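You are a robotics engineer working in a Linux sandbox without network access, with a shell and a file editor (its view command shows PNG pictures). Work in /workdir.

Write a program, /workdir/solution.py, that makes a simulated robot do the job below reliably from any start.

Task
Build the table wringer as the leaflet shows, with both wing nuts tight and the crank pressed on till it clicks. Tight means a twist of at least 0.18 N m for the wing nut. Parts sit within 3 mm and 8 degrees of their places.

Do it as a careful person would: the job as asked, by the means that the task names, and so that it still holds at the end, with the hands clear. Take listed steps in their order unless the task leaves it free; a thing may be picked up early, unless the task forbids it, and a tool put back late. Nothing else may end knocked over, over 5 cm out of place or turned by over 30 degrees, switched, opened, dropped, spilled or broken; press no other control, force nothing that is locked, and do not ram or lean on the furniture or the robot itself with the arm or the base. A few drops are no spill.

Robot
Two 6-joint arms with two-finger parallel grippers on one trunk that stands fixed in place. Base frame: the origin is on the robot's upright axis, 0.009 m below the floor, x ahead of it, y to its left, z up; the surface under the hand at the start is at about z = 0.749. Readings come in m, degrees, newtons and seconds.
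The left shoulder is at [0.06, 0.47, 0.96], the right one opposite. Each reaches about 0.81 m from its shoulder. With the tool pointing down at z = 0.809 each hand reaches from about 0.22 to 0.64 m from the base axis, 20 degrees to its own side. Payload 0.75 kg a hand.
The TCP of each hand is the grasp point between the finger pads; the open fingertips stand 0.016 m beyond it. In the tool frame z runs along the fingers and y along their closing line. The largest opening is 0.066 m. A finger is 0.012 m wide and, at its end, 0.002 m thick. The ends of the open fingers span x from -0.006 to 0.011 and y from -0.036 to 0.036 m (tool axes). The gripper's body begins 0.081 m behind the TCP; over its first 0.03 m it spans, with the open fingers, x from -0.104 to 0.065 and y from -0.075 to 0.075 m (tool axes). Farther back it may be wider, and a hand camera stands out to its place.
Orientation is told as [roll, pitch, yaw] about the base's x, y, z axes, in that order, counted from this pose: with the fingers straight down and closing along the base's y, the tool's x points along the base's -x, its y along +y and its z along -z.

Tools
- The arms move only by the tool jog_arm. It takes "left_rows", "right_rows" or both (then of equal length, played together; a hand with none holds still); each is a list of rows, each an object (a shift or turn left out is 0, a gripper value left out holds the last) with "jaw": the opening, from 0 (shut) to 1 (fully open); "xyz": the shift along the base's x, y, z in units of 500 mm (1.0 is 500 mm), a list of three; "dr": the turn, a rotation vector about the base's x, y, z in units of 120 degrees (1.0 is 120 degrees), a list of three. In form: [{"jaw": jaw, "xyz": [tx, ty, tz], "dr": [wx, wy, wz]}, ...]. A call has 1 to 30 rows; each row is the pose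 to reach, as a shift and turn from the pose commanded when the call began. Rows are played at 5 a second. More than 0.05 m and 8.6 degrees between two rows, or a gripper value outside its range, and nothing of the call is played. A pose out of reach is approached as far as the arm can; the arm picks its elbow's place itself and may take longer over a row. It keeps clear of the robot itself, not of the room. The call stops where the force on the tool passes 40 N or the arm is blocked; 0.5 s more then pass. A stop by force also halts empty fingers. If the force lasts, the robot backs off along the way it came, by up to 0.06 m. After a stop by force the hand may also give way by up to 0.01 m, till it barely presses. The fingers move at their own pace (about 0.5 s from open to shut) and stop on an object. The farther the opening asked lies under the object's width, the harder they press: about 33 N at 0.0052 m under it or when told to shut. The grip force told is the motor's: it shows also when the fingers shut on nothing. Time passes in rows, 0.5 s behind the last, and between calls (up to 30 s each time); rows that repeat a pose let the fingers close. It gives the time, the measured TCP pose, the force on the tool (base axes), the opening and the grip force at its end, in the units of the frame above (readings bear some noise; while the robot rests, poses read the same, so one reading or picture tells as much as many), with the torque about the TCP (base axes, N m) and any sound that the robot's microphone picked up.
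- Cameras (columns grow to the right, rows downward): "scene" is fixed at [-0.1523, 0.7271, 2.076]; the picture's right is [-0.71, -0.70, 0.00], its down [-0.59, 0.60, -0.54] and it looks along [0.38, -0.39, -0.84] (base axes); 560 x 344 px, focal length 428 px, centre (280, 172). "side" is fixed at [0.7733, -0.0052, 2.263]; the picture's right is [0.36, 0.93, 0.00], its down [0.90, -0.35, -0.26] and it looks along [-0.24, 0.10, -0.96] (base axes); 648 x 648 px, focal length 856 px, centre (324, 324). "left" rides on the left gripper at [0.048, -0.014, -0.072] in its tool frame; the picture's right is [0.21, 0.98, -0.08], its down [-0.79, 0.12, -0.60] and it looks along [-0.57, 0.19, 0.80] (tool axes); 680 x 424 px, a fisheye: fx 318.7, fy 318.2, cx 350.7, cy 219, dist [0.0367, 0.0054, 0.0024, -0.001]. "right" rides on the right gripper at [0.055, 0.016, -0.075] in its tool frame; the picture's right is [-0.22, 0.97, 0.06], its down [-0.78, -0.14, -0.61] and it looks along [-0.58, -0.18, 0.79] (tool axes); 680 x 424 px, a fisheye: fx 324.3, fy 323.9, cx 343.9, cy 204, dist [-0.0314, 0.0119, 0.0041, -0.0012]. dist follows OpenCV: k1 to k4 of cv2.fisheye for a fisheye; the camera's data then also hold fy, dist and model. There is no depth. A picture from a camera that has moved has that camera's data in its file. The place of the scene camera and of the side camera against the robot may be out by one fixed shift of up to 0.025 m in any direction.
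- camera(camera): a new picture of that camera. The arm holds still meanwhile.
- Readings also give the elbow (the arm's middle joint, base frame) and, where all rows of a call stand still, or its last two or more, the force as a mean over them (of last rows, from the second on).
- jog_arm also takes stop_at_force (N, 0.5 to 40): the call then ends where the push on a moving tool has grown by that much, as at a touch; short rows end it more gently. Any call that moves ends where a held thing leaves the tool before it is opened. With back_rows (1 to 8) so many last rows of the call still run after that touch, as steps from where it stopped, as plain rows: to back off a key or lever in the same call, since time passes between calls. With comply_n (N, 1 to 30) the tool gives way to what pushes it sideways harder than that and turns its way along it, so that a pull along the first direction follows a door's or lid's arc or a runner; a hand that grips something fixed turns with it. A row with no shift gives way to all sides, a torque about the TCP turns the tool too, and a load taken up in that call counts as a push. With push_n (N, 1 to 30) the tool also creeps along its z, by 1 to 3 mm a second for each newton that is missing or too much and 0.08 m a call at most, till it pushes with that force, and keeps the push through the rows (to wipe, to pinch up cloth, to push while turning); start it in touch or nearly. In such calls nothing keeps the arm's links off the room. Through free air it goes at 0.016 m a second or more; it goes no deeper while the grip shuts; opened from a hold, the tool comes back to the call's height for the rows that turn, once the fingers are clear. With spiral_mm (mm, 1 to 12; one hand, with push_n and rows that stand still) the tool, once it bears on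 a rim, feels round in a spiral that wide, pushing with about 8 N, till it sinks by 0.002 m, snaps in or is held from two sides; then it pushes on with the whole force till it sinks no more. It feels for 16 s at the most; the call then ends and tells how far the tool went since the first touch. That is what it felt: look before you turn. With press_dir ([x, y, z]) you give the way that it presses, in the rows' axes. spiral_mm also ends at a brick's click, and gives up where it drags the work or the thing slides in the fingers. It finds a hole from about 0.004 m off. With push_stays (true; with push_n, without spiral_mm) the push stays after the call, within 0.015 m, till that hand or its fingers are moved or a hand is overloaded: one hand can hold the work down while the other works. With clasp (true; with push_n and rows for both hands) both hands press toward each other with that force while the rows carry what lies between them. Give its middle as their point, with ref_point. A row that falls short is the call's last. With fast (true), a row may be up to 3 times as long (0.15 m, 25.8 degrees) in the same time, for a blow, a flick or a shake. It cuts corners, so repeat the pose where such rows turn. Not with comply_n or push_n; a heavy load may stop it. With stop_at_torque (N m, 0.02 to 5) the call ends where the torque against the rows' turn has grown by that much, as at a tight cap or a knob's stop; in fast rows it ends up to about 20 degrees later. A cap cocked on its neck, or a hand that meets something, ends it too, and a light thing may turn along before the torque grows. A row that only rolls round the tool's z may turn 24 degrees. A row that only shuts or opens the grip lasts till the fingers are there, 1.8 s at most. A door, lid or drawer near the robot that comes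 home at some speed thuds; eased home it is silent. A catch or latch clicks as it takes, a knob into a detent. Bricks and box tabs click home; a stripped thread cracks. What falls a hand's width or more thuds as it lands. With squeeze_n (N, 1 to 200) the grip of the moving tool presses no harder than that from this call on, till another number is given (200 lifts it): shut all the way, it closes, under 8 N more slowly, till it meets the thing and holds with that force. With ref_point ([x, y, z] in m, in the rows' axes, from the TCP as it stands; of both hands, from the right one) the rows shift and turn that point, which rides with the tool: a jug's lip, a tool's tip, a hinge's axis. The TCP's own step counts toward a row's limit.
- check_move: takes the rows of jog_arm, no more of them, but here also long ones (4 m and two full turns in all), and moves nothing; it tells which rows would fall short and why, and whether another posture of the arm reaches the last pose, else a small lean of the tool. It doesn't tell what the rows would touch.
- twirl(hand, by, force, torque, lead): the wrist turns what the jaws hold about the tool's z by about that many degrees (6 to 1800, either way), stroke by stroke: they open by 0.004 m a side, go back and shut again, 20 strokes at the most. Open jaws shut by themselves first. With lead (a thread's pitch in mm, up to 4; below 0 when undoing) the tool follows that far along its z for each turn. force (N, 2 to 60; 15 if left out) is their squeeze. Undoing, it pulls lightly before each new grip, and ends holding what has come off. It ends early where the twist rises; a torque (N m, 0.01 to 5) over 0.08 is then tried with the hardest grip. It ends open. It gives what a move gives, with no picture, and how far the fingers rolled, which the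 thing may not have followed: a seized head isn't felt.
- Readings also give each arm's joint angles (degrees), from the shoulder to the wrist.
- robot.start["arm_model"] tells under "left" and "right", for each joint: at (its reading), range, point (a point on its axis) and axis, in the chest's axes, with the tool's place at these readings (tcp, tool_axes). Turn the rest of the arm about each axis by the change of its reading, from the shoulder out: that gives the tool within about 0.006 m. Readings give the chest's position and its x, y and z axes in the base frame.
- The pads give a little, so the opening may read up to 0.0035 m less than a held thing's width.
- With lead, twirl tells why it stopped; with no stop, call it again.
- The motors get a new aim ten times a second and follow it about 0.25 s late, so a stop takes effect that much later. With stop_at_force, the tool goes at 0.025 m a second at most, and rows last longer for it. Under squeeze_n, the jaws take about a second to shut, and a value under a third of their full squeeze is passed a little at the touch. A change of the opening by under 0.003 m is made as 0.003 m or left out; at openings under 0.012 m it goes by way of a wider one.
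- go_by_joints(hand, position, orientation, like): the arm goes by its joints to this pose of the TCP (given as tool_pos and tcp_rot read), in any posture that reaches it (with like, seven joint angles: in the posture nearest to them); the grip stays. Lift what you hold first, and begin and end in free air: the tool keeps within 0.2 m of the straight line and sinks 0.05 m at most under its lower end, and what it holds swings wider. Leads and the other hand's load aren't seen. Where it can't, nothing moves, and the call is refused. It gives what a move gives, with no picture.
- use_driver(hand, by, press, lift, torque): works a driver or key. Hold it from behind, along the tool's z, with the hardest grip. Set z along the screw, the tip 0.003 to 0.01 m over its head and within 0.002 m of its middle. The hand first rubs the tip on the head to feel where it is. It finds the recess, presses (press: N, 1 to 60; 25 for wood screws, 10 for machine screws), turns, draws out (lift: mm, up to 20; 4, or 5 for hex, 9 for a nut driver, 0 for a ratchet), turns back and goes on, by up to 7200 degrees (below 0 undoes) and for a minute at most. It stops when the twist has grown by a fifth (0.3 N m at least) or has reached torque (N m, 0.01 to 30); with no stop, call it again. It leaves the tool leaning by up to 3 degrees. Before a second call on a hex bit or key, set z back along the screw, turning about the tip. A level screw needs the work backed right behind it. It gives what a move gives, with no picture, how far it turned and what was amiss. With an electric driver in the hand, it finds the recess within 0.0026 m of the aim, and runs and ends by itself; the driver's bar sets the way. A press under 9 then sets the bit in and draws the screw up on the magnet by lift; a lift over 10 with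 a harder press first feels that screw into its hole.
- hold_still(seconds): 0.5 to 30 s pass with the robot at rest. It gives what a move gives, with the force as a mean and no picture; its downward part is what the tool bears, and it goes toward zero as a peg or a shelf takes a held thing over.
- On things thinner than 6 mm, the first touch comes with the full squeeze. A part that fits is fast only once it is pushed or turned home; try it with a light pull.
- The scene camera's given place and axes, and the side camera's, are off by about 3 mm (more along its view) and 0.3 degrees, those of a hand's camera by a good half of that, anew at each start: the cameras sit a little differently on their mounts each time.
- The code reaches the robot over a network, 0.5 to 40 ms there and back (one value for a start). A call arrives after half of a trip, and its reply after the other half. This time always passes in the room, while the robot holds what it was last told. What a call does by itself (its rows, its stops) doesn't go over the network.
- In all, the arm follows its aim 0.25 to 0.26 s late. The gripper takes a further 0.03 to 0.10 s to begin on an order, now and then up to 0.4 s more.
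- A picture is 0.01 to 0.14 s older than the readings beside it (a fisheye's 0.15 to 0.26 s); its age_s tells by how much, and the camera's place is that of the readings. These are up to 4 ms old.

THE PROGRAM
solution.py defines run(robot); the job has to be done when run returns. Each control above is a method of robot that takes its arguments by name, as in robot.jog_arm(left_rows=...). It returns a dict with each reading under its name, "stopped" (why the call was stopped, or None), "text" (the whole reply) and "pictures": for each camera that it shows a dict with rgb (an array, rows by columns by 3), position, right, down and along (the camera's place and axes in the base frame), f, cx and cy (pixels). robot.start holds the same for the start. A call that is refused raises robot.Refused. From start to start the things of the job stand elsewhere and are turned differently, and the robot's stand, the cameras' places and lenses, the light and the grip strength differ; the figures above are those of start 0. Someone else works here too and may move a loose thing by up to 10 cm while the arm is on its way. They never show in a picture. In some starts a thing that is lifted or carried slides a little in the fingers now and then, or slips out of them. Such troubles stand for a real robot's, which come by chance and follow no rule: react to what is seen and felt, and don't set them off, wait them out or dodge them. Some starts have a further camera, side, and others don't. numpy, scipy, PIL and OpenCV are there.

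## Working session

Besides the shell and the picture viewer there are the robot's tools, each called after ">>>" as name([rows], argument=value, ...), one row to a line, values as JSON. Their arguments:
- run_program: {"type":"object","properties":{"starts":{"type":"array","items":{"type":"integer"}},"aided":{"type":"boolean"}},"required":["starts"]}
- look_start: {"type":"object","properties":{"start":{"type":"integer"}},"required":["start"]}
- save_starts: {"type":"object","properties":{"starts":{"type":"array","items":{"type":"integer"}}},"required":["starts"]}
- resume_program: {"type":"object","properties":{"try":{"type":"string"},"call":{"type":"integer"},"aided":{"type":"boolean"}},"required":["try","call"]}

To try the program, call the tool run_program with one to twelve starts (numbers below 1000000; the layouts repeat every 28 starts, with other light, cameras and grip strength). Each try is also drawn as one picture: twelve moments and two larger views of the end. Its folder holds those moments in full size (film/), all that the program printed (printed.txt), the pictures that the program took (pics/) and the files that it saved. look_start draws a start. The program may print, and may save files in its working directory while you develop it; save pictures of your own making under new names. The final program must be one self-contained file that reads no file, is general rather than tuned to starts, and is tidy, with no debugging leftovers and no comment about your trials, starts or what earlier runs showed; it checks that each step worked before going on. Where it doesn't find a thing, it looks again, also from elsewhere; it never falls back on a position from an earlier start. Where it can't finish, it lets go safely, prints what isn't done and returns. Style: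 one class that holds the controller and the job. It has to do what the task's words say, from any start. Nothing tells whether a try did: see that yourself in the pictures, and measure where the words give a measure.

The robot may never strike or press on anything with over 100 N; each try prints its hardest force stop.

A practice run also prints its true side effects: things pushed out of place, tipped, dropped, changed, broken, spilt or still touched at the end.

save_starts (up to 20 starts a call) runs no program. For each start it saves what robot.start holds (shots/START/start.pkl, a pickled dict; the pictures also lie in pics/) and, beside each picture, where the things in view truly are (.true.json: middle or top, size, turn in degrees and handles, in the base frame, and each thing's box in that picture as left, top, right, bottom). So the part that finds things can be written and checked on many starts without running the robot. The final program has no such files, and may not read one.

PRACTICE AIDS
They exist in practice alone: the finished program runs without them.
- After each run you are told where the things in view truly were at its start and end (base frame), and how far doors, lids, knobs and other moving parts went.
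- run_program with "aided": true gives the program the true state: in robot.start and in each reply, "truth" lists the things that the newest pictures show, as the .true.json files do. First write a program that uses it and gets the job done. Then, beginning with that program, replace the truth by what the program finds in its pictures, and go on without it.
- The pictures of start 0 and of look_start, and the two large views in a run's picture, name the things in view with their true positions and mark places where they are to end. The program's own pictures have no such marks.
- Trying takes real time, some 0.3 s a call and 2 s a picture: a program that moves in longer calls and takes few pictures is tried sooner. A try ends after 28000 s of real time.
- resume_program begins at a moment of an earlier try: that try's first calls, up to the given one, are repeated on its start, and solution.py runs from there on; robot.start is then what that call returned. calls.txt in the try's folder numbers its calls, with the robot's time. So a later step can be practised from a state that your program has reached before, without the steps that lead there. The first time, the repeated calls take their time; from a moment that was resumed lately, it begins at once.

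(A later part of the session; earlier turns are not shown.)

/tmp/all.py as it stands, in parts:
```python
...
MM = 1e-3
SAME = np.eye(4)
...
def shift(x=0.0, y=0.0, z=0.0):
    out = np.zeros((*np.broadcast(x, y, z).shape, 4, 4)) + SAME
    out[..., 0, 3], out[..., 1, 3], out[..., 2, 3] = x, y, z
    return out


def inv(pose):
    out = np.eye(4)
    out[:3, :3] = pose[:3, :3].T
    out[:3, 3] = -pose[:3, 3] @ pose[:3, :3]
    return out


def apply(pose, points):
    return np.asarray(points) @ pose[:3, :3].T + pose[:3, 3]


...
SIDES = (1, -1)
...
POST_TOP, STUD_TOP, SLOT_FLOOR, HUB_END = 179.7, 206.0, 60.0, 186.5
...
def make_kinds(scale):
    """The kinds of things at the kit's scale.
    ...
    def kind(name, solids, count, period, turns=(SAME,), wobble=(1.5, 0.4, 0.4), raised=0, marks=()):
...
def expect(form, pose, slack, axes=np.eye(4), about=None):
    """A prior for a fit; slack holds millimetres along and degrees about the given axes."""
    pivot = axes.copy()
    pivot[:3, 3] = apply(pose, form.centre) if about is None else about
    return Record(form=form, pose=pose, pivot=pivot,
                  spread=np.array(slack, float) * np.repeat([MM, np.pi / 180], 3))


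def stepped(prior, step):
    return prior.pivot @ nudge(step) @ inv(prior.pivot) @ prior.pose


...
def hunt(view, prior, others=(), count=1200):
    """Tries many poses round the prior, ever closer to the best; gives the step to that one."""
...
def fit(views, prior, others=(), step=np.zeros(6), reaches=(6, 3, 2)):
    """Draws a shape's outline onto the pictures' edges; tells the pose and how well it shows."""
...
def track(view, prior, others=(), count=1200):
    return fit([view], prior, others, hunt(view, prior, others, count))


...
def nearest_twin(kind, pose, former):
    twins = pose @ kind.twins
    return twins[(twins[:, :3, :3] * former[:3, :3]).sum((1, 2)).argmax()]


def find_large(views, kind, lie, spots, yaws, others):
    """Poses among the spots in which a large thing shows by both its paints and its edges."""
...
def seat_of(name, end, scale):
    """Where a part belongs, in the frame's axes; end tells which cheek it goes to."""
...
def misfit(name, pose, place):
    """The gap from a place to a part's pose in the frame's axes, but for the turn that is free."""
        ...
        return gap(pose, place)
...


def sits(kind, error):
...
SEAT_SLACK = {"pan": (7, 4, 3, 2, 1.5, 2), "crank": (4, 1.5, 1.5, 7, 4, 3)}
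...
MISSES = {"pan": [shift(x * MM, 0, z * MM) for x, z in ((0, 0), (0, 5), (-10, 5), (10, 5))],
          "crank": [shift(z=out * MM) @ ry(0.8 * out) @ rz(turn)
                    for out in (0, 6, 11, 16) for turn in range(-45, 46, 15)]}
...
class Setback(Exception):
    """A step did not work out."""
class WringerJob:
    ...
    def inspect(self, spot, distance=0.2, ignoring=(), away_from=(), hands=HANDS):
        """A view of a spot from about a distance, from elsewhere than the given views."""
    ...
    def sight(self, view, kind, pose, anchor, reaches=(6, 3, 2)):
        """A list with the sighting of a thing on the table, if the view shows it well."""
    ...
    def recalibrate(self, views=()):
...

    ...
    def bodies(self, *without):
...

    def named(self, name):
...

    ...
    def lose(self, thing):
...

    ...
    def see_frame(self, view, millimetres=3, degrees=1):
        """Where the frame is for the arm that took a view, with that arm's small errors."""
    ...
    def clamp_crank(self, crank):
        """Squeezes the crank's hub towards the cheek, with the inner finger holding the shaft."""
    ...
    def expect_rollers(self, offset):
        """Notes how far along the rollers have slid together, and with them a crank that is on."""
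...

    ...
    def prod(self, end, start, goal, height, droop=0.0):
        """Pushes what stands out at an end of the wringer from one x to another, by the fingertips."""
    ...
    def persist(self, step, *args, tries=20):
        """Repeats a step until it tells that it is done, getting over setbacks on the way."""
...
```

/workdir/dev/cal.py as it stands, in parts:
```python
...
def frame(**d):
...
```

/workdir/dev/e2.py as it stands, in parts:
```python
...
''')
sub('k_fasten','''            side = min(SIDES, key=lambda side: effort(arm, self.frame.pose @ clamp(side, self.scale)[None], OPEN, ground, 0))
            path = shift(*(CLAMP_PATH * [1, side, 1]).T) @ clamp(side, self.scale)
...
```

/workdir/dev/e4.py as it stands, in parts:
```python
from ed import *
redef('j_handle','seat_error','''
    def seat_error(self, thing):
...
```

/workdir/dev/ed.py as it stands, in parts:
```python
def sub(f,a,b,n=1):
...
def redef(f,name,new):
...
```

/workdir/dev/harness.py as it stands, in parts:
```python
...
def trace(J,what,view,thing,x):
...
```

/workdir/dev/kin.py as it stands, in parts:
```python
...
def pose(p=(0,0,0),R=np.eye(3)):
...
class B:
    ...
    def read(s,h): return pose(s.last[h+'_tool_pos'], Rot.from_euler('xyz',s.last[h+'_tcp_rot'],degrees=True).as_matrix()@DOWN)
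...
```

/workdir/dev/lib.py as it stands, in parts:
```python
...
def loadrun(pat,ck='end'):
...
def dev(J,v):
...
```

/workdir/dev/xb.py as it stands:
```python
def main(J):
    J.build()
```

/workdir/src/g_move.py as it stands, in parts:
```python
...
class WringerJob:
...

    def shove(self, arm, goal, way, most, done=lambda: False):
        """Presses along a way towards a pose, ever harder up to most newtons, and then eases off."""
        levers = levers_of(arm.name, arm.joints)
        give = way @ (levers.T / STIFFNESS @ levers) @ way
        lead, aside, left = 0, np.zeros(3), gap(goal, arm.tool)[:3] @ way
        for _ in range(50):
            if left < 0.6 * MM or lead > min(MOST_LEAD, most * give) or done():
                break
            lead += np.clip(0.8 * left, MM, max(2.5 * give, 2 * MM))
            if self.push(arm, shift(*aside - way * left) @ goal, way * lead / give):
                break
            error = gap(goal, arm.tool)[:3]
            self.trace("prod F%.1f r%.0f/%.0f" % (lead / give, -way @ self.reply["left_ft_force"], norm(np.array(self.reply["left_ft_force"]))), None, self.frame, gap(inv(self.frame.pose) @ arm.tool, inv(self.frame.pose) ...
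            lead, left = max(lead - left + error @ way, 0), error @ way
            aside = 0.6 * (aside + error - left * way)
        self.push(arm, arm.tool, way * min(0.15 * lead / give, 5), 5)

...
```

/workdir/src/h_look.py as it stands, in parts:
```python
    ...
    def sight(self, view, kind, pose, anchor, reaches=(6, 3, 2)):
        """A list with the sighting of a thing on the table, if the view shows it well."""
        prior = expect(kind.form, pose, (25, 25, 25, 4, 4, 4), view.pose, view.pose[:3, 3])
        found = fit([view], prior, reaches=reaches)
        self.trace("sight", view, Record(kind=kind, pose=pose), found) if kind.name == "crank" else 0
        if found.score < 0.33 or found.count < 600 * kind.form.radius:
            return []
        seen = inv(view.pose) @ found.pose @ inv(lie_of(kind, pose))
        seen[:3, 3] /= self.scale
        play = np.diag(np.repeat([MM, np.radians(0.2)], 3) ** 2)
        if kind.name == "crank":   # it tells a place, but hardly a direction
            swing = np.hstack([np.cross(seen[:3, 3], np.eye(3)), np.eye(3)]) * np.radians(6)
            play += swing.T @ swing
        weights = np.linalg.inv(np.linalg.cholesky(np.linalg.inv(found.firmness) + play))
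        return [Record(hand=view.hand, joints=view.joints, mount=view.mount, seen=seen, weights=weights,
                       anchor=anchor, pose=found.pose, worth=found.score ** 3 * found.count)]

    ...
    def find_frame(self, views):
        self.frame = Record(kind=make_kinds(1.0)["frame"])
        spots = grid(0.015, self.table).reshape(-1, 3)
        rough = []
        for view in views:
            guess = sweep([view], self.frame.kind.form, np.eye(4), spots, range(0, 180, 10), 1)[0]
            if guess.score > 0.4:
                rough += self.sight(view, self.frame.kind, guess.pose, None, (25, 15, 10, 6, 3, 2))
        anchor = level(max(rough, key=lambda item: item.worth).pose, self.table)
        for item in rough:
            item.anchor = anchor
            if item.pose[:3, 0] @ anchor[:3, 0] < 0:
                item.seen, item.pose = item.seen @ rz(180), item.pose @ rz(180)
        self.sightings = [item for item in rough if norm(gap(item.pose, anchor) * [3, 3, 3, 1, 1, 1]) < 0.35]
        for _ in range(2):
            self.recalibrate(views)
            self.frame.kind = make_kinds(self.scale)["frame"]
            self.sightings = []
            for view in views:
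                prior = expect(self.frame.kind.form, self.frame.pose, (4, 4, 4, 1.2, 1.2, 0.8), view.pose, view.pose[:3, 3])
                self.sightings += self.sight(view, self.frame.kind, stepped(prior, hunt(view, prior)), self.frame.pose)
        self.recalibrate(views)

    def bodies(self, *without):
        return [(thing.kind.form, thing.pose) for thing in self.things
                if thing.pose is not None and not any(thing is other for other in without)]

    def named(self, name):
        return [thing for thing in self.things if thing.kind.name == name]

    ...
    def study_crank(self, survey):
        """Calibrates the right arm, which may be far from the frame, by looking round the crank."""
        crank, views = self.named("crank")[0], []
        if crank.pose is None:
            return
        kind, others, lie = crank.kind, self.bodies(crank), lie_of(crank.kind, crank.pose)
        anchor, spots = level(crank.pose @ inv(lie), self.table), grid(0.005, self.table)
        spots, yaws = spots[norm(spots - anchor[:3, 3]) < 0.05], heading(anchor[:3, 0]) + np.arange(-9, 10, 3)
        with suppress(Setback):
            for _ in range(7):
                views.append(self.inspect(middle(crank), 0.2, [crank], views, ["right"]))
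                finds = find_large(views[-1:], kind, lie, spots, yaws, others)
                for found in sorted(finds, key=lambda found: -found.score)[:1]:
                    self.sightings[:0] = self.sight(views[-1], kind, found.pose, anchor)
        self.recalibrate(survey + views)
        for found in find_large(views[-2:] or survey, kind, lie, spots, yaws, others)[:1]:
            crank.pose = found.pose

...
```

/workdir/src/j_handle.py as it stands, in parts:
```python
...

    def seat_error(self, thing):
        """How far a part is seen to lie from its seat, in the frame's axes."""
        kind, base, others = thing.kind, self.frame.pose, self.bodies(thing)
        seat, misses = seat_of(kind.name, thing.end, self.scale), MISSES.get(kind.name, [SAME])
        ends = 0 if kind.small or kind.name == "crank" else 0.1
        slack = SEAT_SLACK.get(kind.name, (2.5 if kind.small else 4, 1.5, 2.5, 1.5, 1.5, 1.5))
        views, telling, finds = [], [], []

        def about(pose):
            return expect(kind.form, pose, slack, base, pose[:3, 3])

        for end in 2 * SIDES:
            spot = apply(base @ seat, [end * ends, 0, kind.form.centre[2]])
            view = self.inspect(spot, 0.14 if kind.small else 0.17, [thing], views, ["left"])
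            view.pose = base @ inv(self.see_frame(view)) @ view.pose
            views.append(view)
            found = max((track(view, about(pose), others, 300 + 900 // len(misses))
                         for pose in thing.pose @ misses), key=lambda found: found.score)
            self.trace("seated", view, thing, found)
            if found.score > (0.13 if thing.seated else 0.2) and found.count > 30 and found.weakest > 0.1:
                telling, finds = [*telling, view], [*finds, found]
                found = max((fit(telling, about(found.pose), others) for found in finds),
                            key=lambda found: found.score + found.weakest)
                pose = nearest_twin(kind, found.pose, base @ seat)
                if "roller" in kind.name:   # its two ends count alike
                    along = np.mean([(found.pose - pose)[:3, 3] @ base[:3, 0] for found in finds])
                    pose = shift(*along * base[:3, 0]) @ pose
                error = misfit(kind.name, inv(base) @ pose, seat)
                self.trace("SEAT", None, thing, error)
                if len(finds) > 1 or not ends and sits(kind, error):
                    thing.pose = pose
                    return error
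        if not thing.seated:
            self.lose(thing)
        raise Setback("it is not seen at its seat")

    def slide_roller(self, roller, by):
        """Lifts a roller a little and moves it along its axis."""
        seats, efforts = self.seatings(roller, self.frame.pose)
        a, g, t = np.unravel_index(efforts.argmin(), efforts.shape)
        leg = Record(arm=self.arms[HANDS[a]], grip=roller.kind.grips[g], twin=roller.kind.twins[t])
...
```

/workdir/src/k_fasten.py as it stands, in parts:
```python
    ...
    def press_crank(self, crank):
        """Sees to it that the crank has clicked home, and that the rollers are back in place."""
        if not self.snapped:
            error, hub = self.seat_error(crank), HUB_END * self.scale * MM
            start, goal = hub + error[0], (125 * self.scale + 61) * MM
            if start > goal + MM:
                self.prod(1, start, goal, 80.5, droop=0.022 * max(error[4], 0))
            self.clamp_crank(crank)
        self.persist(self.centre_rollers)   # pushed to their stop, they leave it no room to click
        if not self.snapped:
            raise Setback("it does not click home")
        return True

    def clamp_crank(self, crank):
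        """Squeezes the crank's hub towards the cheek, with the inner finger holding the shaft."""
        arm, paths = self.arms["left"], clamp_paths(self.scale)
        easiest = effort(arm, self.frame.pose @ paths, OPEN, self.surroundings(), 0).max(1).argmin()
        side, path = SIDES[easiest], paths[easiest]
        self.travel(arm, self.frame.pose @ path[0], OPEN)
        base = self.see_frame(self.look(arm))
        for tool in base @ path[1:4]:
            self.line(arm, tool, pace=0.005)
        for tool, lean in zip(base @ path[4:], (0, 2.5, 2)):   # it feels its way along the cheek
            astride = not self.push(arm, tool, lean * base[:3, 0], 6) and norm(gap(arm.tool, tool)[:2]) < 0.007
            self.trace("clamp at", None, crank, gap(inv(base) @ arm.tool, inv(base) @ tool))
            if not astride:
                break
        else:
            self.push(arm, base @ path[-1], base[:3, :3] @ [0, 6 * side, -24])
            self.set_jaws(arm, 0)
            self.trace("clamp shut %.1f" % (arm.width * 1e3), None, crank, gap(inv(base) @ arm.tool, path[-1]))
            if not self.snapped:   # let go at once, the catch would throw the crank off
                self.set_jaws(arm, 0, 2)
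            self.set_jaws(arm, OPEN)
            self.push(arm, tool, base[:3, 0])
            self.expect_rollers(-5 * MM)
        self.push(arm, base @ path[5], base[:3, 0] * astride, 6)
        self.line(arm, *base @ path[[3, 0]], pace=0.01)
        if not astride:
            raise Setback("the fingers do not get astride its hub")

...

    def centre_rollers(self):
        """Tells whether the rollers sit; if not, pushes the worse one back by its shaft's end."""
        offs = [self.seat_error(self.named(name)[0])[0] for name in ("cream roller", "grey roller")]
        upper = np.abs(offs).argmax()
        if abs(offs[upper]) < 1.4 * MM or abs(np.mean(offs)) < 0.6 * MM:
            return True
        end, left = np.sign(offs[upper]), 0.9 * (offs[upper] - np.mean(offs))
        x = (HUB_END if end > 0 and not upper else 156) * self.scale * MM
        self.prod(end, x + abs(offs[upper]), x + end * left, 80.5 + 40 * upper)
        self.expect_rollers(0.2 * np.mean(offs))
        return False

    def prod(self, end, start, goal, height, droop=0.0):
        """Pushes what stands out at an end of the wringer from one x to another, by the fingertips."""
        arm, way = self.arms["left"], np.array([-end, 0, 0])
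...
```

```bash
cd /workdir/dev; for r in 1 4 14; do echo == $r; sed -n '/clamp shut/,$p' ../runs/061_start$r/out.txt | grep -v " frame frame" | cut -c1-170 | grep -E "SEAT|prod [0-9-]|seated|SETB" | head -48; done
```

```text
== 1
 902 1359   seated cream s39 w32 n82 [ 0.9  0.1  1.6 -0.2  0.1  0.1] 
 902 1359   SEAT cream [-4.5 -0.6  1.8 -0.   0.2  0.1] [-5.1 -0.7  1.8] tilt 90 yaw 152.0 z [0.799, 0.856]
 904 1363   seated cream s44 w30 n63 [ 0.3 -0.1  0.8  0.1 -0.   0. ] 
 904 1363   SEAT cream [-4.7 -1.5 -0.4  0.   0.1 -0. ] [-5.1 -0.7  1.8] tilt 90 yaw 152.0 z [0.799, 0.856]
 906 1366   seated grey  s45 w41 n59 [ 1.2  2.7  0.4  0.1 -0.   0.2] 
 906 1366   SEAT grey  [-2.1  0.3  0.5  0.  -0.   0.1] [-2.7  0.8  1. ] tilt 90 yaw -28.0 z [0.844, 0.892]
 908 1370   seated grey  s52 w47 n121 [ 0.2  1.1  0.7  0.  -0.  -0.2] 
 908 1370   SEAT grey  [-3.   1.   1.1  0.  -0.5  0.6] [-2.7  0.8  1. ] tilt 90 yaw -28.0 z [0.844, 0.892]
 935 1406   prod 3.9 frame [-0.3 -0.8  0.4 -5.6  0.3  2.9] T eng 22.4 yz [  4.5 -27.2] tilt 90 cream -0.6 grey 0.9
 938 1412   seated cream s46 w48 n50 [ 0.4 -0.6  1.   0.  -0.  -0.1] 
 938 1412   SEAT cream [-1.1 -0.7  1.   0.  -0.  -0.1] [-0.6 -0.5  1.8] tilt 90 yaw 152.0 z [0.799, 0.856]
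 940 1416   seated cream s43 w24 n67 [-0.6 -1.6  0.9  0.2 -0.1  0.1] 
 940 1416   SEAT cream [-1.8 -1.   0.2  0.  -0.  -0.1] [-0.6 -0.5  1.8] tilt 90 yaw 152.0 z [0.799, 0.856]
 942 1419   seated grey  s43 w28 n61 [ 0.6  1.7  0.5  0.  -0.   0.1] 
 942 1419   SEAT grey  [ 1.   0.3  0.5 -0.   0.   0.1] [0.9 0.5 1. ] tilt 90 yaw -28.0 z [0.844, 0.892]
 944 1422   seated grey  s49 w43 n118 [-0.6  0.2  0.9 -0.1  0.  -0.3] 
 944 1422   SEAT grey  [ 0.1  1.   1.1  0.  -0.2  0.2] [0.9 0.5 1. ] tilt 90 yaw -28.0 z [0.844, 0.892]
 954 1440   prod 1.0 frame [-0.4 -2.3 -0.1 -5.7 -0.2  3.6] T eng 22.4 yz [  4.5 -27.2] tilt 90 cream -0.6 grey 0.9
 957 1446   seated cream s46 w48 n52 [ 0.1 -1.2  1.1  0.1 -0.1  0. ] 
 957 1446   SEAT cream [-1.2 -0.6  1.2  0.  -0.2  0. ] [-0.6 -0.5  1.8] tilt 90 yaw 152.0 z [0.799, 0.856]
 959 1450   seated cream s44 w27 n65 [-0.9 -2.3  1.   0.2 -0.1  0.1] 
 959 1450   SEAT cream [-1.9 -1.   0.3  0.  -0.2 -0. ] [-0.6 -0.5  1.8] tilt 90 yaw 152.0 z [0.799, 0.856]
 961 1453   seated grey  s46 w38 n58 [ 0.5  1.2  0.3  0.1 -0.1  0.2] 
 961 1453   SEAT grey  [ 1.1  0.2  0.3  0.  -0.1  0.2] [0.9 0.5 1. ] tilt 90 yaw -28.0 z [0.844, 0.892]
 963 1456   seated grey  s50 w43 n120 [-0.6 -0.6  0.4 -0.2  0.1 -0.4] 
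 963 1456   SEAT grey  [ 0.   0.5  0.6  0.  -0.1  0.2] [0.9 0.5 1. ] tilt 90 yaw -28.0 z [0.844, 0.892]
 973 1474   prod 1.0 frame [-1.1 -3.   0.8 -6.4  0.2  3.4] T eng 22.4 yz [  4.5 -27.2] tilt 90 cream -0.6 grey 0.9
 976 1481   seated cream s44 w46 n51 [ 0.1 -1.   1.   0.1 -0.1 -0.1] 
 976 1481   SEAT cream [-1.  -0.6  1.1  0.  -0.1 -0. ] [-0.6 -0.5  1.8] tilt 90 yaw 152.0 z [0.799, 0.856]
 978 1484   seated cream s42 w26 n68 [-0.9 -2.3  0.9  0.2 -0.1  0.2] 
 978 1484   SEAT cream [-1.8 -0.9  0.3  0.   0.2 -0.2] [-0.6 -0.5  1.8] tilt 90 yaw 152.0 z [0.799, 0.856]
 980 1488   seated grey  s43 w34 n61 [ 0.2  1.3  0.5  0.1 -0.   0.1] 
 980 1488   SEAT grey  [ 1.   0.6  0.6  0.  -0.   0.1] [0.9 0.5 1. ] tilt 90 yaw -28.0 z [0.844, 0.892]
 982 1491   seated grey  s48 w41 n120 [-0.9 -0.3  0.8 -0.2  0.1 -0.4] 
 982 1491   SEAT grey  [ 0.1  1.5  1.3  0.  -0.2  0.2] [0.9 0.5 1. ] tilt 90 yaw -28.0 z [0.844, 0.892]
 993 1510   prod 1.0 frame [-0.6  0.2 -1.  -5.7  0.2  3.1] T eng 22.4 yz [  4.5 -27.2] tilt 90 cream -0.6 grey 0.9
 996 1516   seated cream s46 w48 n51 [ 0.1 -1.2  1.1  0.1 -0.1 -0. ] 
 996 1516   SEAT cream [-1.2 -0.6  1.2  0.  -0.2  0. ] [-0.6 -0.5  1.8] tilt 90 yaw 152.0 z [0.799, 0.856]
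 998 1519   seated cream s45 w28 n67 [-0.8 -2.5  0.5  0.4 -0.2  0.4] 
 998 1519   SEAT cream [-2.  -1.4 -0.4  0.   0.1 -0.1] [-0.6 -0.5  1.8] tilt 90 yaw 152.0 z [0.799, 0.856]
1000 1523   seated grey  s45 w34 n60 [ 0.   1.2  0.6  0.1 -0.   0.1] 
1000 1523   SEAT grey  [ 0.9  0.7  0.7  0.  -0.1  0.1] [0.9 0.5 1. ] tilt 90 yaw -28.0 z [0.844, 0.892]
1002 1526   seated grey  s51 w44 n119 [-0.7 -0.4  0.6  0.1 -0.  -0.1] 
1002 1526   SEAT grey  [ 0.   1.   0.9  0.  -0.4  0.4] [0.9 0.5 1. ] tilt 90 yaw -28.0 z [0.844, 0.892]
1012 1543   prod 1.1 frame [-0.4 -1.   2.2 -5.9 -0.1  3.1] T eng 22.4 yz [  4.5 -27.2] tilt 90 cream -0.6 grey 0.9
1015 1550   seated cream s45 w47 n52 [ 0.2 -1.1  0.9  0.  -0.  -0.1] 
1015 1550   SEAT cream [-1.1 -0.7  0.9  0.  -0.  -0.1] [-0.6 -0.5  1.8] tilt 90 yaw 152.0 z [0.799, 0.856]
1017 1553   seated cream s41 w24 n67 [-0.8 -2.4  0.8  0.3 -0.2  0.2] 
== 4
 842 1307   seated cream s41 w31 n59 [ 1.5 -1.7 -0.1  0.   0.   0. ] 
 842 1307   SEAT cream [-2.8 -0.2 -0.1 -0.   0.1  0.1] [-3.1  0.5  1.2] tilt 90 yaw 46.0 z [0.791, 0.839]
 844 1311   seated cream s32 w29 n57 [ 1.3 -1.3 -0.5 -0.  -0.  -0.3] 
 844 1311   SEAT cream [-3.  -0.2 -0.1 -0.   0.1  0.1] [-3.1  0.5  1.2] tilt 90 yaw 46.0 z [0.791, 0.839]
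 846 1315   seated grey  s50 w37 n89 [-0.3 -2.5  0.5 -0.2 -0.2 -0.2] 
 846 1315   SEAT grey  [-3.5 -2.4  0.7  0.  -0.2 -0.1] [-3.5 -0.6  1.1] tilt 90 yaw 46.0 z [0.832, 0.88]
 848 1319   seated grey  s62 w48 n93 [ 0.7 -2.1  1.3  0.   0.  -0.1] 
 848 1319   SEAT grey  [-3.3 -0.8  0.7 -0.   0.6  0.2] [-3.5 -0.6  1.1] tilt 90 yaw 46.0 z [0.832, 0.88]
 865 1345   prod 3.1 frame [-0.9 -1.1 -0.2  0.3  0.1 -0.3] T eng 22.2 yz [  0.7 -26.8] tilt 90 cream -1.0 grey -0.7
 868 1351   seated cream s47 w43 n73 [-0.2  0.2  1.4  0.4  0.4 -0.1] 
 868 1351   SEAT cream [-0.9 -0.   1.4  0.   0.6 -0.1] [-1.   1.2  1.2] tilt 90 yaw 46.0 z [0.791, 0.839]
 870 1354   seated cream s26 w19 n67 [-1.2  0.7 -0.8  0.4  0.4 -0. ] 
 870 1354   SEAT cream [-1.4  0.2  0.6  0.  -0.1 -0.3] [-1.   1.2  1.2] tilt 90 yaw 46.0 z [0.791, 0.839]
 872 1356   seated grey  s59 w38 n81 [-1.1 -0.4  1.1  0.3  0.3  0.1] 
 872 1356   SEAT grey  [-1.2 -1.2  1.5 -0.   0.2  0. ] [-0.7 -0.7  1.1] tilt 90 yaw 46.0 z [0.832, 0.88]
 874 1359   seated grey  s48 w39 n36 [-0.1 -0.4 -0.5 -0.1 -0.1 -0.1] 
 874 1359   SEAT grey  [-0.8 -1.3  1.7  0.  -0.2 -0.1] [-0.7 -0.7  1.1] tilt 90 yaw 46.0 z [0.832, 0.88]
 886 1376   prod 1.1 frame [-0.6 -0.1 -0.1 -0.2 -0.   0.2] T eng 22.2 yz [  0.7 -26.8] tilt 90 cream -1.0 grey -0.7
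 889 1382   seated cream s35 w18 n98 [ 0.3 -1.   0.7  0.3  0.3 -0.1] 
 889 1382   SEAT cream [ 0.7 -1.   1.1 -0.   0.6  0.1] [-1.   1.2  1.2] tilt 90 yaw 46.0 z [0.791, 0.839]
 891 1386   seated cream s31 w25 n60 [-0.8  0.5 -0.1  0.1  0.1 -0.1] 
 891 1386   SEAT cream [-0.2 -0.6  0.4 -0.   0.4  0. ] [-1.   1.2  1.2] tilt 90 yaw 46.0 z [0.791, 0.839]
 893 1390   seated grey  s51 w39 n91 [-2.4 -0.4  0.4 -0.2 -0.2 -0.1] 
 893 1390   SEAT grey  [-1.7 -2.2  0.7  0.  -0.2 -0.1] [-0.7 -0.7  1.1] tilt 90 yaw 46.0 z [0.832, 0.88]
 895 1394   seated grey  s64 w48 n91 [-1.6  0.   1.3  0.   0.  -0.1] 
 895 1394   SEAT grey  [-1.5 -0.5  0.5 -0.   0.6  0.3] [-0.7 -0.7  1.1] tilt 90 yaw 46.0 z [0.832, 0.88]
 904 1410   prod 0.9 frame [-0.5 -0.1 -0.2 -0.  -0.  -0. ] T eng 22.2 yz [  0.7 -26.8] tilt 90 cream -1.0 grey -0.7
 907 1417   seated cream s32 w15 n103 [ 0.  -0.8  0.8  0.4  0.4 -0. ] 
 907 1417   SEAT cream [ 0.4 -1.   1.2 -0.   0.6  0.1] [-1.   1.2  1.2] tilt 90 yaw 46.0 z [0.791, 0.839]
 909 1421   seated cream s31 w22 n60 [-0.9  0.7 -0.1  0.   0.  -0.2] 
 909 1421   SEAT cream [-0.5 -0.5  0.5  0.   0.3 -0. ] [-1.   1.2  1.2] tilt 90 yaw 46.0 z [0.791, 0.839]
 911 1425   seated grey  s51 w34 n92 [-2.4 -0.4  0.4 -0.2 -0.2 -0.2] 
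 911 1425   SEAT grey  [-1.6 -2.4  0.8  0.  -0.2 -0.1] [-0.7 -0.7  1.1] tilt 90 yaw 46.0 z [0.832, 0.88]
 913 1429   seated grey  s63 w42 n91 [-1.5  0.2  1.   0.2  0.2  0.1] 
 913 1429   SEAT grey  [-1.5 -0.7  0.6 -0.   0.6  0.3] [-0.7 -0.7  1.1] tilt 90 yaw 46.0 z [0.832, 0.88]
 924 1447   prod 1.0 frame [-0.6 -0.9 -0.5  0.5  0.  -0.1] T eng 22.2 yz [  0.7 -26.8] tilt 90 cream -1.0 grey -0.7
 927 1454   seated cream s35 w19 n95 [ 0.4 -1.   0.8  0.5  0.5  0.2] 
 927 1454   SEAT cream [ 0.8 -0.6  0.9 -0.   0.8  0.2] [-1.   1.2  1.2] tilt 90 yaw 46.0 z [0.791, 0.839]
 929 1458   seated cream s30 w16 n59 [-0.6  0.6  0.1  0.   0.  -0. ] 
 929 1458   SEAT cream [-0.1 -0.8  0.9 -0.   0.8  0.5] [-1.   1.2  1.2] tilt 90 yaw 46.0 z [0.791, 0.839]
 931 1462   seated grey  s50 w39 n90 [-2.4 -0.4  0.5 -0.2 -0.2 -0.1] 
 931 1462   SEAT grey  [-1.7 -2.4  0.9  0.  -0.1 -0. ] [-0.7 -0.7  1.1] tilt 90 yaw 46.0 z [0.832, 0.88]
 933 1466   seated grey  s61 w41 n92 [-1.4  0.1  1.1  0.2  0.2  0.2] 
 933 1466   SEAT grey  [-1.5 -0.5  0.5 -0.   0.6  0.3] [-0.7 -0.7  1.1] tilt 90 yaw 46.0 z [0.832, 0.88]
 946 1487   prod 0.9 frame [-0.5 -0.8 -0.4  0.2  0.3  0.1] T eng 21.4 yz [  1.4 -26.8] tilt 90 cream -1.0 grey -0.7
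 949 1493   seated cream s36 w18 n96 [ 0.4 -1.   0.7  0.5  0.5  0.1] 
 949 1493   SEAT cream [ 0.8 -0.8  1.  -0.   0.7  0.2] [-1.   1.2  1.2] tilt 90 yaw 46.0 z [0.791, 0.839]
 951 1497   seated cream s31 w22 n58 [-0.7  0.6  0.1  0.   0.  -0. ] 
== 14
1068 1626   seated cream s33 w37 n45 [-0.4 -1.4  0.2  0.5 -0.1  0.1] 
1068 1626   SEAT cream [-6.4  0.4  0.3  0.  -0.7  0.3] [-6.9 -0.2  2.1] tilt 90 yaw -7.0 z [0.798, 0.849]
1070 1630   seated cream s41 w43 n68 [-0.3 -1.7  0.6 -0.3  0.   0.2] 
1070 1630   SEAT cream [-6.6  0.2  0.9 -0.   0.3  0. ] [-6.9 -0.2  2.1] tilt 90 yaw -7.0 z [0.798, 0.849]
1072 1633   seated grey  s49 w43 n81 [-0.8  2.2 -0.6  0.4 -0.1  0.3] 
1072 1633   SEAT grey  [-3.   1.3 -0.4  0.  -0.4  0.4] [-5.2  1.3  0.9] tilt 90 yaw -7.0 z [0.841, 0.892]
1074 1636   seated grey  s49 w35 n57 [-0.8  0.6 -0.3 -0.4  0.  -0.4] 
1074 1636   SEAT grey  [-3.7  1.4  0.   0.   0.2 -0.2] [-5.2  1.3  0.9] tilt 90 yaw -7.0 z [0.841, 0.892]
1109 1684   prod 5.3 frame [-0.9 -1.5  1.8  0.1  0.3  0.4] T eng 23.6 yz [  1.8 -27.9] tilt 90 cream -2.8 grey -1.1
1112 1691   seated cream s19 w13 n47 [ 0.5  4.5 -0.8 -0.2  0.  -0.3] 
1112 1691   SEAT cream [ 3.5  0.  -0.7  0.   0.1 -0.1] [-2.8 -0.7  2.1] tilt 90 yaw -7.0 z [0.798, 0.849]
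1114 1694   seated cream s31 w33 n37 [-0.1 -1.3  0.6 -0.1  0.   0.1] 
1114 1694   SEAT cream [ 0.6  0.2  0.4  0.   1.  -0.4] [-2.8 -0.7  2.1] tilt 90 yaw -7.0 z [0.798, 0.849]
1116 1696   seated grey  s50 w41 n81 [-0.8  0.5 -0.7  0.4 -0.1  0.3] 
1116 1696   SEAT grey  [-0.6  1.2 -0.5  0.  -0.4  0.3] [-1.1  0.9  0.9] tilt 90 yaw -7.0 z [0.841, 0.892]
1118 1700   seated grey  s47 w38 n56 [-0.8  0.4 -0.5 -0.5  0.1 -0.5] 
1118 1700   SEAT grey  [-0.7  1.5 -0.1  0.  -0.   0.1] [-1.1  0.9  0.9] tilt 90 yaw -7.0 z [0.841, 0.892]
```

```bash
cd /workdir/dev; cat lib.py ed.py rs; sed -n '/^def edges_in/,$p' ../src/e_see.py
```

```text
import sys,time,glob,os,re
from util import *
SRC=''.join(open(f).read() for f in sorted(glob.glob('/workdir/src/*.py'))); open('/tmp/all.py','w').write(SRC); exec(compile(SRC,'/tmp/all.py','exec'))
np.set_printoptions(suppress=True,precision=2,linewidth=200)
def tr(L,name):
    out=[]
    for r in L:
        for t in r['truth']:
            if name in t['name'] and not any(norm(np.subtract(t['centre'],u['centre']))<.004 for u in out): out.append(t)
    return out
def tpose(o): return shift(*o['centre'][:2],o['foot_top_z'][0])@rz(o['yaw'])
def draw(v,items,z=2,crop=None,gam=.7,others=()):
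    im=zoom((255*(v.rgb[...,::-1]/255.)**gam).astype(np.uint8),z); c=(340*z,212*z)
    for n,(form,T) in enumerate(items):
        o=edges_in(v,form,T,list(others)+[it for m,it in enumerate(items) if m!=n],1.5)
        for p in o.pixels: cv2.circle(im,tuple(np.round((p+.5)*z-.5).astype(int).tolist()),1 if z>=2 else 0,[(255,0,255),(255,255,0),(0,0,255)][n%3],-1)
        if n==0: c=project(v.lens,apply(inv(v.pose)@T,form.centre))*z
    return cv2.getRectSubPix(im,crop,(float(c[0]),float(c[1]))) if crop else im
def label(im,t): cv2.putText(im,t,(3,14),0,.45,(0,0,0),3); cv2.putText(im,t,(3,14),0,.45,(255,255,255),1); return im
def loadrun(pat,ck='end'):
    d=sorted(glob.glob('/workdir/runs/'+pat))[-1]; J=WringerJob.__new__(WringerJob); J.__dict__.update(pickle.load(open(sorted(glob.glob(d+'/ck_%s*'%ck))[-1],'rb')))
    V,seen=pickle.load(open(d+'/views.pkl','rb')); J.dir=d
    for h in HANDS:
        F=sorted(glob.glob(d+'/pics/*%s*.png'%h),key=lambda f:[int(a) for a in re.findall(r'\d+',os.path.basename(f))]); W=[v for v in V if v.hand==h]
        for v,f in zip(W,F[len(F)-len(W):]): v.file=f
    J.kinds=make_kinds(J.scale); WringerJob.trace=lambda *a:None
    for t in J.things:
        if t.kind.name in STAGES or t is J.frame: t.kind=J.kinds[t.kind.name]
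    return J,V,seen
def dev(J,v):
    if v.rgb is None: v.rgb=np.ascontiguousarray(cv2.imread(v.file)[...,::-1])
    return J.develop(v)
def topview(J,S,st=.003):
    x,y=np.mgrid[.95:.12:-st,1.0:-.75:-st]; im=np.ascontiguousarray((np.exp(mosaic(S,np.dstack([x,y,0*x+J.table]))[0])-8).astype(np.uint8)[...,::-1]); px=lambda p:(round((1.0-p[1])/st),round((.95-p[0])/st))
    cv2.polylines(im,[np.array([px(apply(J.plot,[a*.35,b*.7,0])) for a,b in((1,1),(1,-1),(-1,-1),(-1,1))])],True,(0,0,255),1)
    for t in J.things:
        if t.pose is not None:
            cv2.polylines(im,[cv2.convexHull(np.array([px(p) for p in corners_of(t)]))],True,(255,0,255),1)
            if getattr(t.kind,'small',0): cv2.putText(im,t.kind.name[:2],px(middle(t)+[0,-.025,0]),0,.4,(255,0,0),1)
    return im
PAL=np.float32([(0,0,0),(90,90,90),(0,200,0),(255,0,255),(20,70,130),(0,220,255),(0,0,255),(200,255,200),(255,120,0),(255,255,255),(60,0,0)])
def oddsim(v): return np.clip(v.odds/255.@PAL,0,255).astype(np.uint8)
def sub(f,a,b,n=1):
    f='/workdir/'+(f if '/' in f else 'src/'+f+'.py'); s=open(f).read(); assert s.count(a)>=1,(f,a); open(f,'w').write(s.replace(a,b) if n==0 else s.replace(a,b,n))
def redef(f,name,new):
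    import re
    f='/workdir/'+(f if '/' in f else 'src/'+f+'.py'); s=open(f).read()
    m=re.search(r'^( *)def %s\(.*?(?=\n+\1(?:def |class |# ---|[A-Za-z])|\Z)'%name,s,re.S|re.M); assert m,name
    open(f,'w').write(s[:m.start()]+new.strip('\n')+(s[m.end():] or '\n'))
#!/bin/bash
# dev/rs STEPS TOW run/ck ... : builds a resuming solution
cd /workdir; s=$1; t=$2; shift 2; L=""; for a in "$@"; do f=$(ls runs/${a%%/*}/ck_${a##*/}_*.pkl | head -1); L="$L'/workdir/$f',"; echo $f; done
echo "RESUME=[$L]; STEPS=$s; TOW=$t" > /tmp/rs.py; dev/mk dev/harness.py /tmp/rs.py dev/xr.py
def edges_in(view, form, pose, others, spacing=3.0):
    back = inv(view.pose)
    return outline(view, form, back @ pose, [(f, back @ p) for f, p in others], spacing)


def pixels_after(view, prior, edge, steps):
    points = displaced(prior, steps, apply(prior.pose, edge.points))
    return project(view.lens, apply(inv(view.pose), points))


def hunt(view, prior, others=(), count=1200):
    """Tries many poses round the prior, ever closer to the best; gives the step to that one."""
    best, dice = np.zeros(6), np.random.default_rng(0)
    for narrow, span in ((1.2, 4.0), (0.45, 2.5), (0.15, 1.2)):
        edge = edges_in(view, prior.form, stepped(prior, best), others)
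        if len(edge.pixels) < 8:
            break
        some = dice.permutation(len(edge.pixels))[:120]
        edge = Record(points=edge.points[some], normals=edge.normals[some],
                      paints=edge.paints[:, some])
        steps = best + np.vstack([np.zeros(6), dice.normal(size=(count, 6))]) * prior.spread * narrow
        score = support(view, edge, pixels_after(view, prior, edge, steps), span).mean(1)
        best = steps[(score - 0.002 * np.square(steps / prior.spread).sum(1)).argmax()]
        count = count // 2
    return best


def fit(views, prior, others=(), step=np.zeros(6), reaches=(6, 3, 2)):
    """Draws a shape's outline onto the pictures' edges; tells the pose and how well it shows."""
    probes = np.vstack([np.zeros(6), 1e-5 * np.eye(6)])
    firmness = np.diag(prior.spread ** -2.0)
    for reach in reaches:
        found = []
        for view in views:
            edge = edges_in(view, prior.form, stepped(prior, step), others)
            if len(edge.pixels) > 3:
                found.append((view, edge, *nearest_edges(view, edge, reach)))
        if not found:
            return Record(pose=prior.pose, score=0.0, weakest=0.0, count=0, firmness=firmness)
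        weight, width = np.concatenate([item[3] for item in found]), max(reach / 4, 0.5)
        for _ in range(4):
            errors = np.hstack([((pixels_after(view, prior, edge, step + probes) - target)
                                 * edge.normals).sum(2) for view, edge, target, _ in found])
            slopes, errors = (errors[1:] - errors[0]) / 1e-5, errors[0]
            pull = slopes * weight / (width ** 2 + errors ** 2) / 4
            step = step - np.linalg.solve(pull @ slopes.T + firmness,
                                          pull @ errors + firmness @ step)
    met, telling = weight * np.exp(-0.5 * errors ** 2), np.square(unit(slopes[:3].T).T[:2])
    return Record(pose=stepped(prior, step), score=met.sum() / (len(met) + 5), count=len(met),
                  weakest=((telling @ met + 0.5) / (telling.sum(1) + 2)).min(),
                  firmness=pull @ slopes.T + firmness)


def track(view, prior, others=(), count=1200):
    return fit([view], prior, others, hunt(view, prior, others, count))


def probe_of(form, lie):
    """Points inside a shape that lies on the table, their paints, and a ring of points round it."""
    dice = np.random.default_rng(0)
    points = dice.uniform(form.low, form.high, (3000, 3))
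    depth = np.maximum.reduceat(points @ form.planes[:, :3].T + form.planes[:, 3], form.starts, 1)
    inside = np.flatnonzero(depth.min(1) < 0)[:60 if form.radius > 0.05 else 16]
    corners = apply(lie, form.corners)
    hull = corners[ConvexHull(corners[:, :2]).vertices, :2]
    hull = np.vstack([hull, hull[:1]])
    way = np.concatenate([[0], np.cumsum(norm(np.diff(hull, axis=0)))])
    marks = np.linspace(0, way[-1], len(inside) * 2 // 3, endpoint=False)
    ring = np.column_stack([np.interp(marks, way, hull[:, i]) for i in range(2)])
    ring += 0.014 * unit(np.roll(ring, -1, 0) - np.roll(ring, 1, 0)) @ [[0, -1], [1, 0]]
    height = min(apply(lie, form.centre)[2], 0.025)
    return Record(inside=apply(lie, points[inside]), paints=form.paints[depth[inside].argmin(1)],
                  ring=np.insert(ring, 2, height, 1))


def likeness(views, points, paints):
    """Mean odds, over the views that show them, that points bear the given paints."""
    total = weights = 0.0
    for view in views:
        seen = apply(inv(view.pose), points)
        pixels = project(view.lens, seen)
        weight = sample(view.clear, pixels) * np.minimum(0.4 / norm(seen), 1.3) ** 3
        total, weights = total + weight * odds_at(view, pixels, paints), weights + weight
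    return (total + 0.015) / (weights + 0.05)


def sweep(views, form, lie, spots, yaws, most):
    """The poses, among spots on the table and yaws, where a shape's paints show best."""
    probe = probe_of(form, lie)
    middle = norm(probe.inside[:, :2]).argmin()
    paint = np.bincount(probe.paints).argmax()
    hint = likeness(views, spots + [0, 0, probe.inside[middle, 2]], probe.paints[middle])
    spots = spots[np.argsort(-hint)[:min(900, max(1, (hint > 0.35).sum()))]]
    scores = np.array([
        likeness(views, spots[:, None] + apply(rz(yaw), probe.inside), probe.paints).mean(1)
        - 0.7 * likeness(views, spots[:, None] + apply(rz(yaw), probe.ring), paint).mean(1)
        for yaw in yaws])
    found = []
    while len(found) < most and scores.max() > -1:
        i, j = np.unravel_index(scores.argmax(), scores.shape)
        found.append(Record(pose=shift(*spots[j]) @ rz(yaws[i]) @ lie, score=scores[i, j]))
        scores[:, norm(spots - spots[j]) < 0.025] = -1
    return found


def best_views(views, form, pose, others, count):
    """The views that show most of a shape, and from nearest."""
    points = apply(pose, form.points[::max(1, len(form.points) // 40)])

    def worth(view):
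        seen = apply(inv(view.pose), points)
        front = cast_all([(f, inv(view.pose) @ p) for f, p in others], unit(seen))[0] > norm(seen)
        shown = sample(view.clear, project(view.lens, seen)) * front
        return shown.mean() ** 2 / norm(seen).mean() ** 2

    ranked = sorted(((worth(view), i) for i, view in enumerate(views)), reverse=True)[:count]
    return [views[i] for value, i in ranked if value > 0.3 * ranked[0][0]]
```

```bash
cd /workdir/dev; cat > q18.py <<'E'
# roller axial measure: single-start vs multi-start, on all 'seated' roller views of runs
from lib import *
for run in sys.argv[1:]:
    J,V,seen=loadrun(run); L=open(J.dir+'/out.txt').read().split('\n'); byn={v.n:v for v in V}; rows=[]
    started=False
    for i,l in enumerate(L):
        if 'clamp shut' in l: started=True
        m=re.match(r'\s*(\d+)\s+\d+\s+SEAT (cream|grey) +\[.*?\] \[(.*?)\]',l)
        if not(m and started): continue
        n=int(m[1]); t=J.named(m[2]+' roller')[0]; true=float(m[3].split()[0]); v=dev(J,byn[n])
        for th,(nm,p) in zip(J.things,v.things): th.pose=p
        base=J.frame.pose; v.pose=base@inv(J.see_frame(v))@v.pose; seat=seat_of(t.kind.name,1,J.scale); out=[]
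        for dx in (0,-4,4):
            p=t.pose@shift(dx*MM); f=track(v,expect(t.kind.form,p,(4 if dx==0 else 2,1.5,2.5,1.5,1.5,1.5),base,p[:3,3]),J.bodies(t),600)
            e=misfit(t.kind.name,inv(base)@nearest_twin(t.kind,f.pose,base@seat),seat); out.append('%5.1f s%2.0f w%2.0f'%(e[0]*1e3-true,f.score*100,f.weakest*100))
        print(run[-7:],n,m[2],true,'|',' | '.join(out)); v.rgb=v.light=v.odds=v.blurred=None
        rows.append(1)
        if len(rows)>=8: break
E
python q18.py 061_start14 061_start1 061_start4 061_start2 061_start27 061_start6
```

```text
start14 1068 cream -6.9 |   0.4 s34 w37 |   0.3 s34 w37 |   5.5 s26 w 4
start14 1070 cream -6.9 |   0.3 s40 w43 |  -0.7 s42 w41 |   5.8 s32 w 6
start14 1072 grey -5.2 |   2.1 s49 w42 |   0.6 s50 w41 |   2.2 s49 w42
start14 1074 grey -5.2 |   0.8 s49 w33 |  -1.1 s44 w34 |   1.8 s47 w27
start14 1112 cream -2.8 |   2.8 s21 w17 |  -0.2 s15 w 8 |   3.5 s20 w15
start14 1114 cream -2.8 |   0.7 s31 w35 |  -0.5 s33 w38 |   5.5 s21 w 7
start14 1116 grey -1.1 |   0.3 s50 w41 |   0.2 s49 w40 |   0.4 s51 w42
start14 1118 grey -1.1 |   0.6 s48 w39 |  -1.1 s47 w37 |   1.0 s47 w38
_start1 902 cream -5.1 |   0.6 s38 w30 |  -3.6 s37 w11 |   2.9 s37 w20
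_start1 904 cream -5.1 |   0.1 s43 w29 |  -3.9 s35 w 5 |   4.0 s40 w 5
_start1 906 grey -2.7 |   0.7 s46 w42 |  -6.0 s32 w 5 |   0.9 s46 w42
_start1 908 grey -2.7 |  -1.3 s50 w44 |  -6.5 s43 w 4 |  -1.2 s50 w44
_start1 938 cream -0.6 |  -0.5 s45 w47 |  -0.7 s45 w47 |   2.1 s38 w14
_start1 940 cream -0.6 |  -2.1 s44 w24 |  -2.2 s43 w23 |   3.8 s40 w 5
_start1 942 grey 0.9 |   0.1 s45 w33 |  -5.2 s34 w 7 |   0.9 s42 w31
_start1 944 grey 0.9 |  -1.8 s49 w43 |  -1.9 s49 w43 |  -1.8 s49 w43
_start4 842 cream -3.1 |   0.2 s41 w35 |  -5.9 s33 w 5 |   0.5 s41 w36
_start4 844 cream -3.1 |   0.2 s32 w26 |  -6.0 s28 w 7 |   0.7 s31 w27
_start4 846 grey -3.5 |  -0.2 s50 w37 |  -0.5 s51 w35 |   0.1 s52 w42
_start4 848 grey -3.5 |   0.6 s62 w48 |   0.4 s63 w49 |   0.7 s62 w49
_start4 868 cream -1.0 |  -0.2 s47 w40 |  -2.8 s44 w18 |   2.5 s42 w20
_start4 870 cream -1.0 |  -0.5 s25 w19 |  -1.6 s24 w17 |  -0.1 s24 w16
_start4 872 grey -0.7 |  -0.6 s59 w38 |  -1.1 s56 w35 |   0.6 s55 w32
_start4 874 grey -0.7 |  -0.4 s48 w42 |  -0.6 s51 w49 |   0.9 s43 w33
_start2 974 cream -4.3 |   2.2 s26 w22 |  -3.4 s23 w 7 |   2.3 s27 w22
_start2 976 cream -4.3 |   0.6 s22 w21 |  -1.5 s18 w16 |   1.1 s34 w36
_start2 978 grey -3.0 |   0.5 s48 w32 |  -3.5 s40 w20 |   1.1 s49 w39
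_start2 980 grey -3.0 |   0.1 s40 w42 |  -0.0 s40 w41 |   0.3 s40 w42
_start2 1012 cream -0.4 |   0.2 s27 w23 |  -1.8 s25 w11 |   1.4 s29 w26
_start2 1014 cream -0.4 |  -0.2 s25 w25 |  -3.3 s15 w 7 |   3.8 s27 w 4
_start2 1016 grey -1.0 |   0.6 s46 w31 |  -2.1 s43 w21 |   1.6 s47 w32
_start2 1018 grey -1.0 |   0.6 s39 w41 |   0.4 s36 w38 |   1.1 s38 w38
start27 1013 cream -2.7 |   0.7 s28 w17 |  -6.0 s21 w 8 |   1.6 s29 w20
start27 1015 cream -2.7 |   0.4 s37 w26 |  -6.1 s32 w 3 |   0.5 s36 w24
start27 1017 grey -1.9 |  -0.1 s39 w24 |  -6.7 s31 w 6 |   0.4 s38 w24
start27 1019 grey -1.9 |  -1.2 s42 w37 |  -1.6 s41 w34 |  -1.1 s42 w36
start27 1047 cream -0.4 |   2.0 s35 w27 |  -3.2 s32 w 7 |   2.3 s35 w25
start27 1049 cream -0.4 |   0.5 s38 w17 |  -0.9 s40 w24 |   4.2 s35 w 4
start27 1051 grey -0.5 |   0.5 s36 w25 |  -3.4 s32 w 7 |   1.8 s36 w23
start27 1053 grey -0.5 |  -1.0 s42 w35 |  -1.1 s42 w36 |  -0.8 s42 w36
_start6 853 cream -6.2 |   1.3 s24 w20 |  -2.6 s22 w13 |   4.3 s20 w 8
_start6 857 cream -6.2 |   1.1 s35 w21 |  -2.1 s36 w17 |   3.4 s33 w13
_start6 859 grey -6.1 |   1.0 s54 w48 |   0.3 s54 w39 |   1.3 s55 w49
_start6 861 grey -6.1 |   0.3 s51 w40 |  -0.4 s48 w26 |   3.3 s47 w20
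_start6 886 cream -1.1 |  -0.3 s21 w18 |  -3.7 s20 w16 |   2.0 s18 w17
_start6 890 cream -1.1 |   0.4 s38 w20 |  -3.5 s38 w14 |   1.9 s35 w14
_start6 892 grey 1.0 |   0.3 s60 w52 |  -3.7 s56 w23 |   0.5 s60 w54
_start6 894 grey 1.0 |   0.7 s49 w48 |  -5.5 s38 w12 |   0.9 s50 w51
```

```bash
cd /workdir/dev; python - <<'E'
from ed import *
sub('h_look','''        for _ in range(2):
            self.recalibrate(views)
            self.frame.kind = make_kinds(self.scale)["frame"]
            self.sightings = []
            for view in views:
                prior = expect(self.frame.kind.form, self.frame.pose, (4, 4, 4, 1.2, 1.2, 0.8), view.pose, view.pose[:3, 3])
                self.sightings += self.sight(view, self.frame.kind, stepped(prior, hunt(view, prior)), self.frame.pose)
        self.recalibrate(views)
''','''        self.recalibrate(views)
        for _ in range(2):
            self.frame.kind = make_kinds(self.scale)["frame"]
            self.sight_frame(views)

    def sight_frame(self, views):
        """Fits the frame to each view anew, and calibrates the arms on that."""
        kind, pose = self.frame.kind, self.frame.pose
        self.sightings = [item for item in self.sightings if item.name != "frame"]
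        for view in views:
            prior = expect(kind.form, pose, (4, 4, 4, 1.2, 1.2, 0.8), view.pose, view.pose[:3, 3])
            self.sightings += self.sight(view, kind, stepped(prior, hunt(view, prior)), pose)
        self.recalibrate(views)
''')
sub('h_look','''                       anchor=anchor, pose=found.pose, worth''','''                       name=kind.name, anchor=anchor, pose=found.pose, worth''')
sub('h_look','''        self.recalibrate(survey + views)
        for found in find_large(views[-2:] or survey,''','''        self.recalibrate(survey)
        self.sight_frame(survey)
        for found in find_large([*map(self.develop, views[-2:])] or survey,''')
redef('k_fasten','centre_rollers','''
    def centre_rollers(self):
        """Pushes the worse of the rollers back by its shaft's end; tells whether both then sit."""
        for allowed in np.linspace(1.4, 2.2, 5) * MM:
            offs = [self.seat_error(self.named(name)[0])[0] for name in ("cream roller", "grey roller")]
            upper = np.abs(offs).argmax()
            if abs(offs[upper]) < allowed or abs(np.mean(offs)) < 0.6 * MM:
                return True
            end, left = np.sign(offs[upper]), 0.9 * (offs[upper] - np.mean(offs))
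            x = (HUB_END if end > 0 and not upper else 156) * self.scale * MM
            self.prod(end, x + abs(offs[upper]), x + end * left - 0.5 * MM, 80.5 + 40 * upper)
            self.expect_rollers(0.2 * np.mean(offs))
        return False
''')
sub('k_fasten','self.persist(self.centre_rollers) ','self.persist(self.centre_rollers, tries=6) ')
redef('j_handle','seat_error','''
    def seat_error(self, thing):
        """How far a part is seen to lie from its seat, in the frame's axes."""
        kind, base, others = thing.kind, self.frame.pose, self.bodies(thing)
        seat, misses = seat_of(kind.name, thing.end, self.scale), MISSES.get(kind.name, [SAME])
        ends = 0 if kind.small or kind.name == "crank" else 0.1
        slack = SEAT_SLACK.get(kind.name, (2.5 if kind.small else 4, 1.5, 2.5, 1.5, 1.5, 1.5))
        views, telling, finds = [], [], []

        def about(pose):
            return expect(kind.form, pose, slack, base, pose[:3, 3])

        for end in (2 + thing.seated) * SIDES:
            spot = apply(base @ seat, [end * ends, 0, kind.form.centre[2]])
            view = self.inspect(spot, 0.14 if kind.small else 0.17, [thing], views, ["left"])
            view.pose = base @ inv(self.see_frame(view)) @ view.pose
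            views.append(view)
            found = max((track(view, about(pose), others, 300 + 900 // len(misses))
                         for pose in thing.pose @ misses), key=lambda found: found.score)
            self.trace("seated", view, thing, found)
            if found.score > (0.13 if thing.seated else 0.2) and found.count > 30 and found.weakest > 0.1:
                telling, finds = [*telling, view], [*finds, found]
            if not finds:
                continue
            found = max((fit(telling, about(found.pose), others) for found in finds),
                        key=lambda found: found.score + found.weakest)
            pose = nearest_twin(kind, found.pose, base @ seat)
            if "roller" in kind.name:   # each view tells by itself how far along it lies
                along = np.average([(found.pose - pose)[:3, 3] @ base[:3, 0] for found in finds],
                                   weights=[found.weakest ** 2 for found in finds])
                pose = shift(*along * base[:3, 0]) @ pose
            error = misfit(kind.name, inv(base) @ pose, seat)
            self.trace("SEAT", None, thing, error)
            if len(finds) > 1 and len(views) > 3 * thing.seated or not ends and sits(kind, error):
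                thing.pose = pose
                return error
        if not thing.seated:
            self.lose(thing)
        raise Setback("it is not seen at its seat")
''')
sub('k_fasten','def clamp_crank(self, crank):','def clamp_crank(self):')
sub('k_fasten','self.clamp_crank(crank)','self.clamp_crank()')
sub('k_fasten','"clamp at", None, crank','"clamp at", None, self.frame')
sub('k_fasten','(arm.width * 1e3), None, crank','(arm.width * 1e3), None, self.frame')
sub('g_move','most, done=lambda: False):','most):')
sub('g_move',' or done():',':')
E
./mk dev/harness.py dev/xb.py; df -h /workdir | tail -1
```

```text
/dev/vda        252G  8.4G   73G  11% /
```

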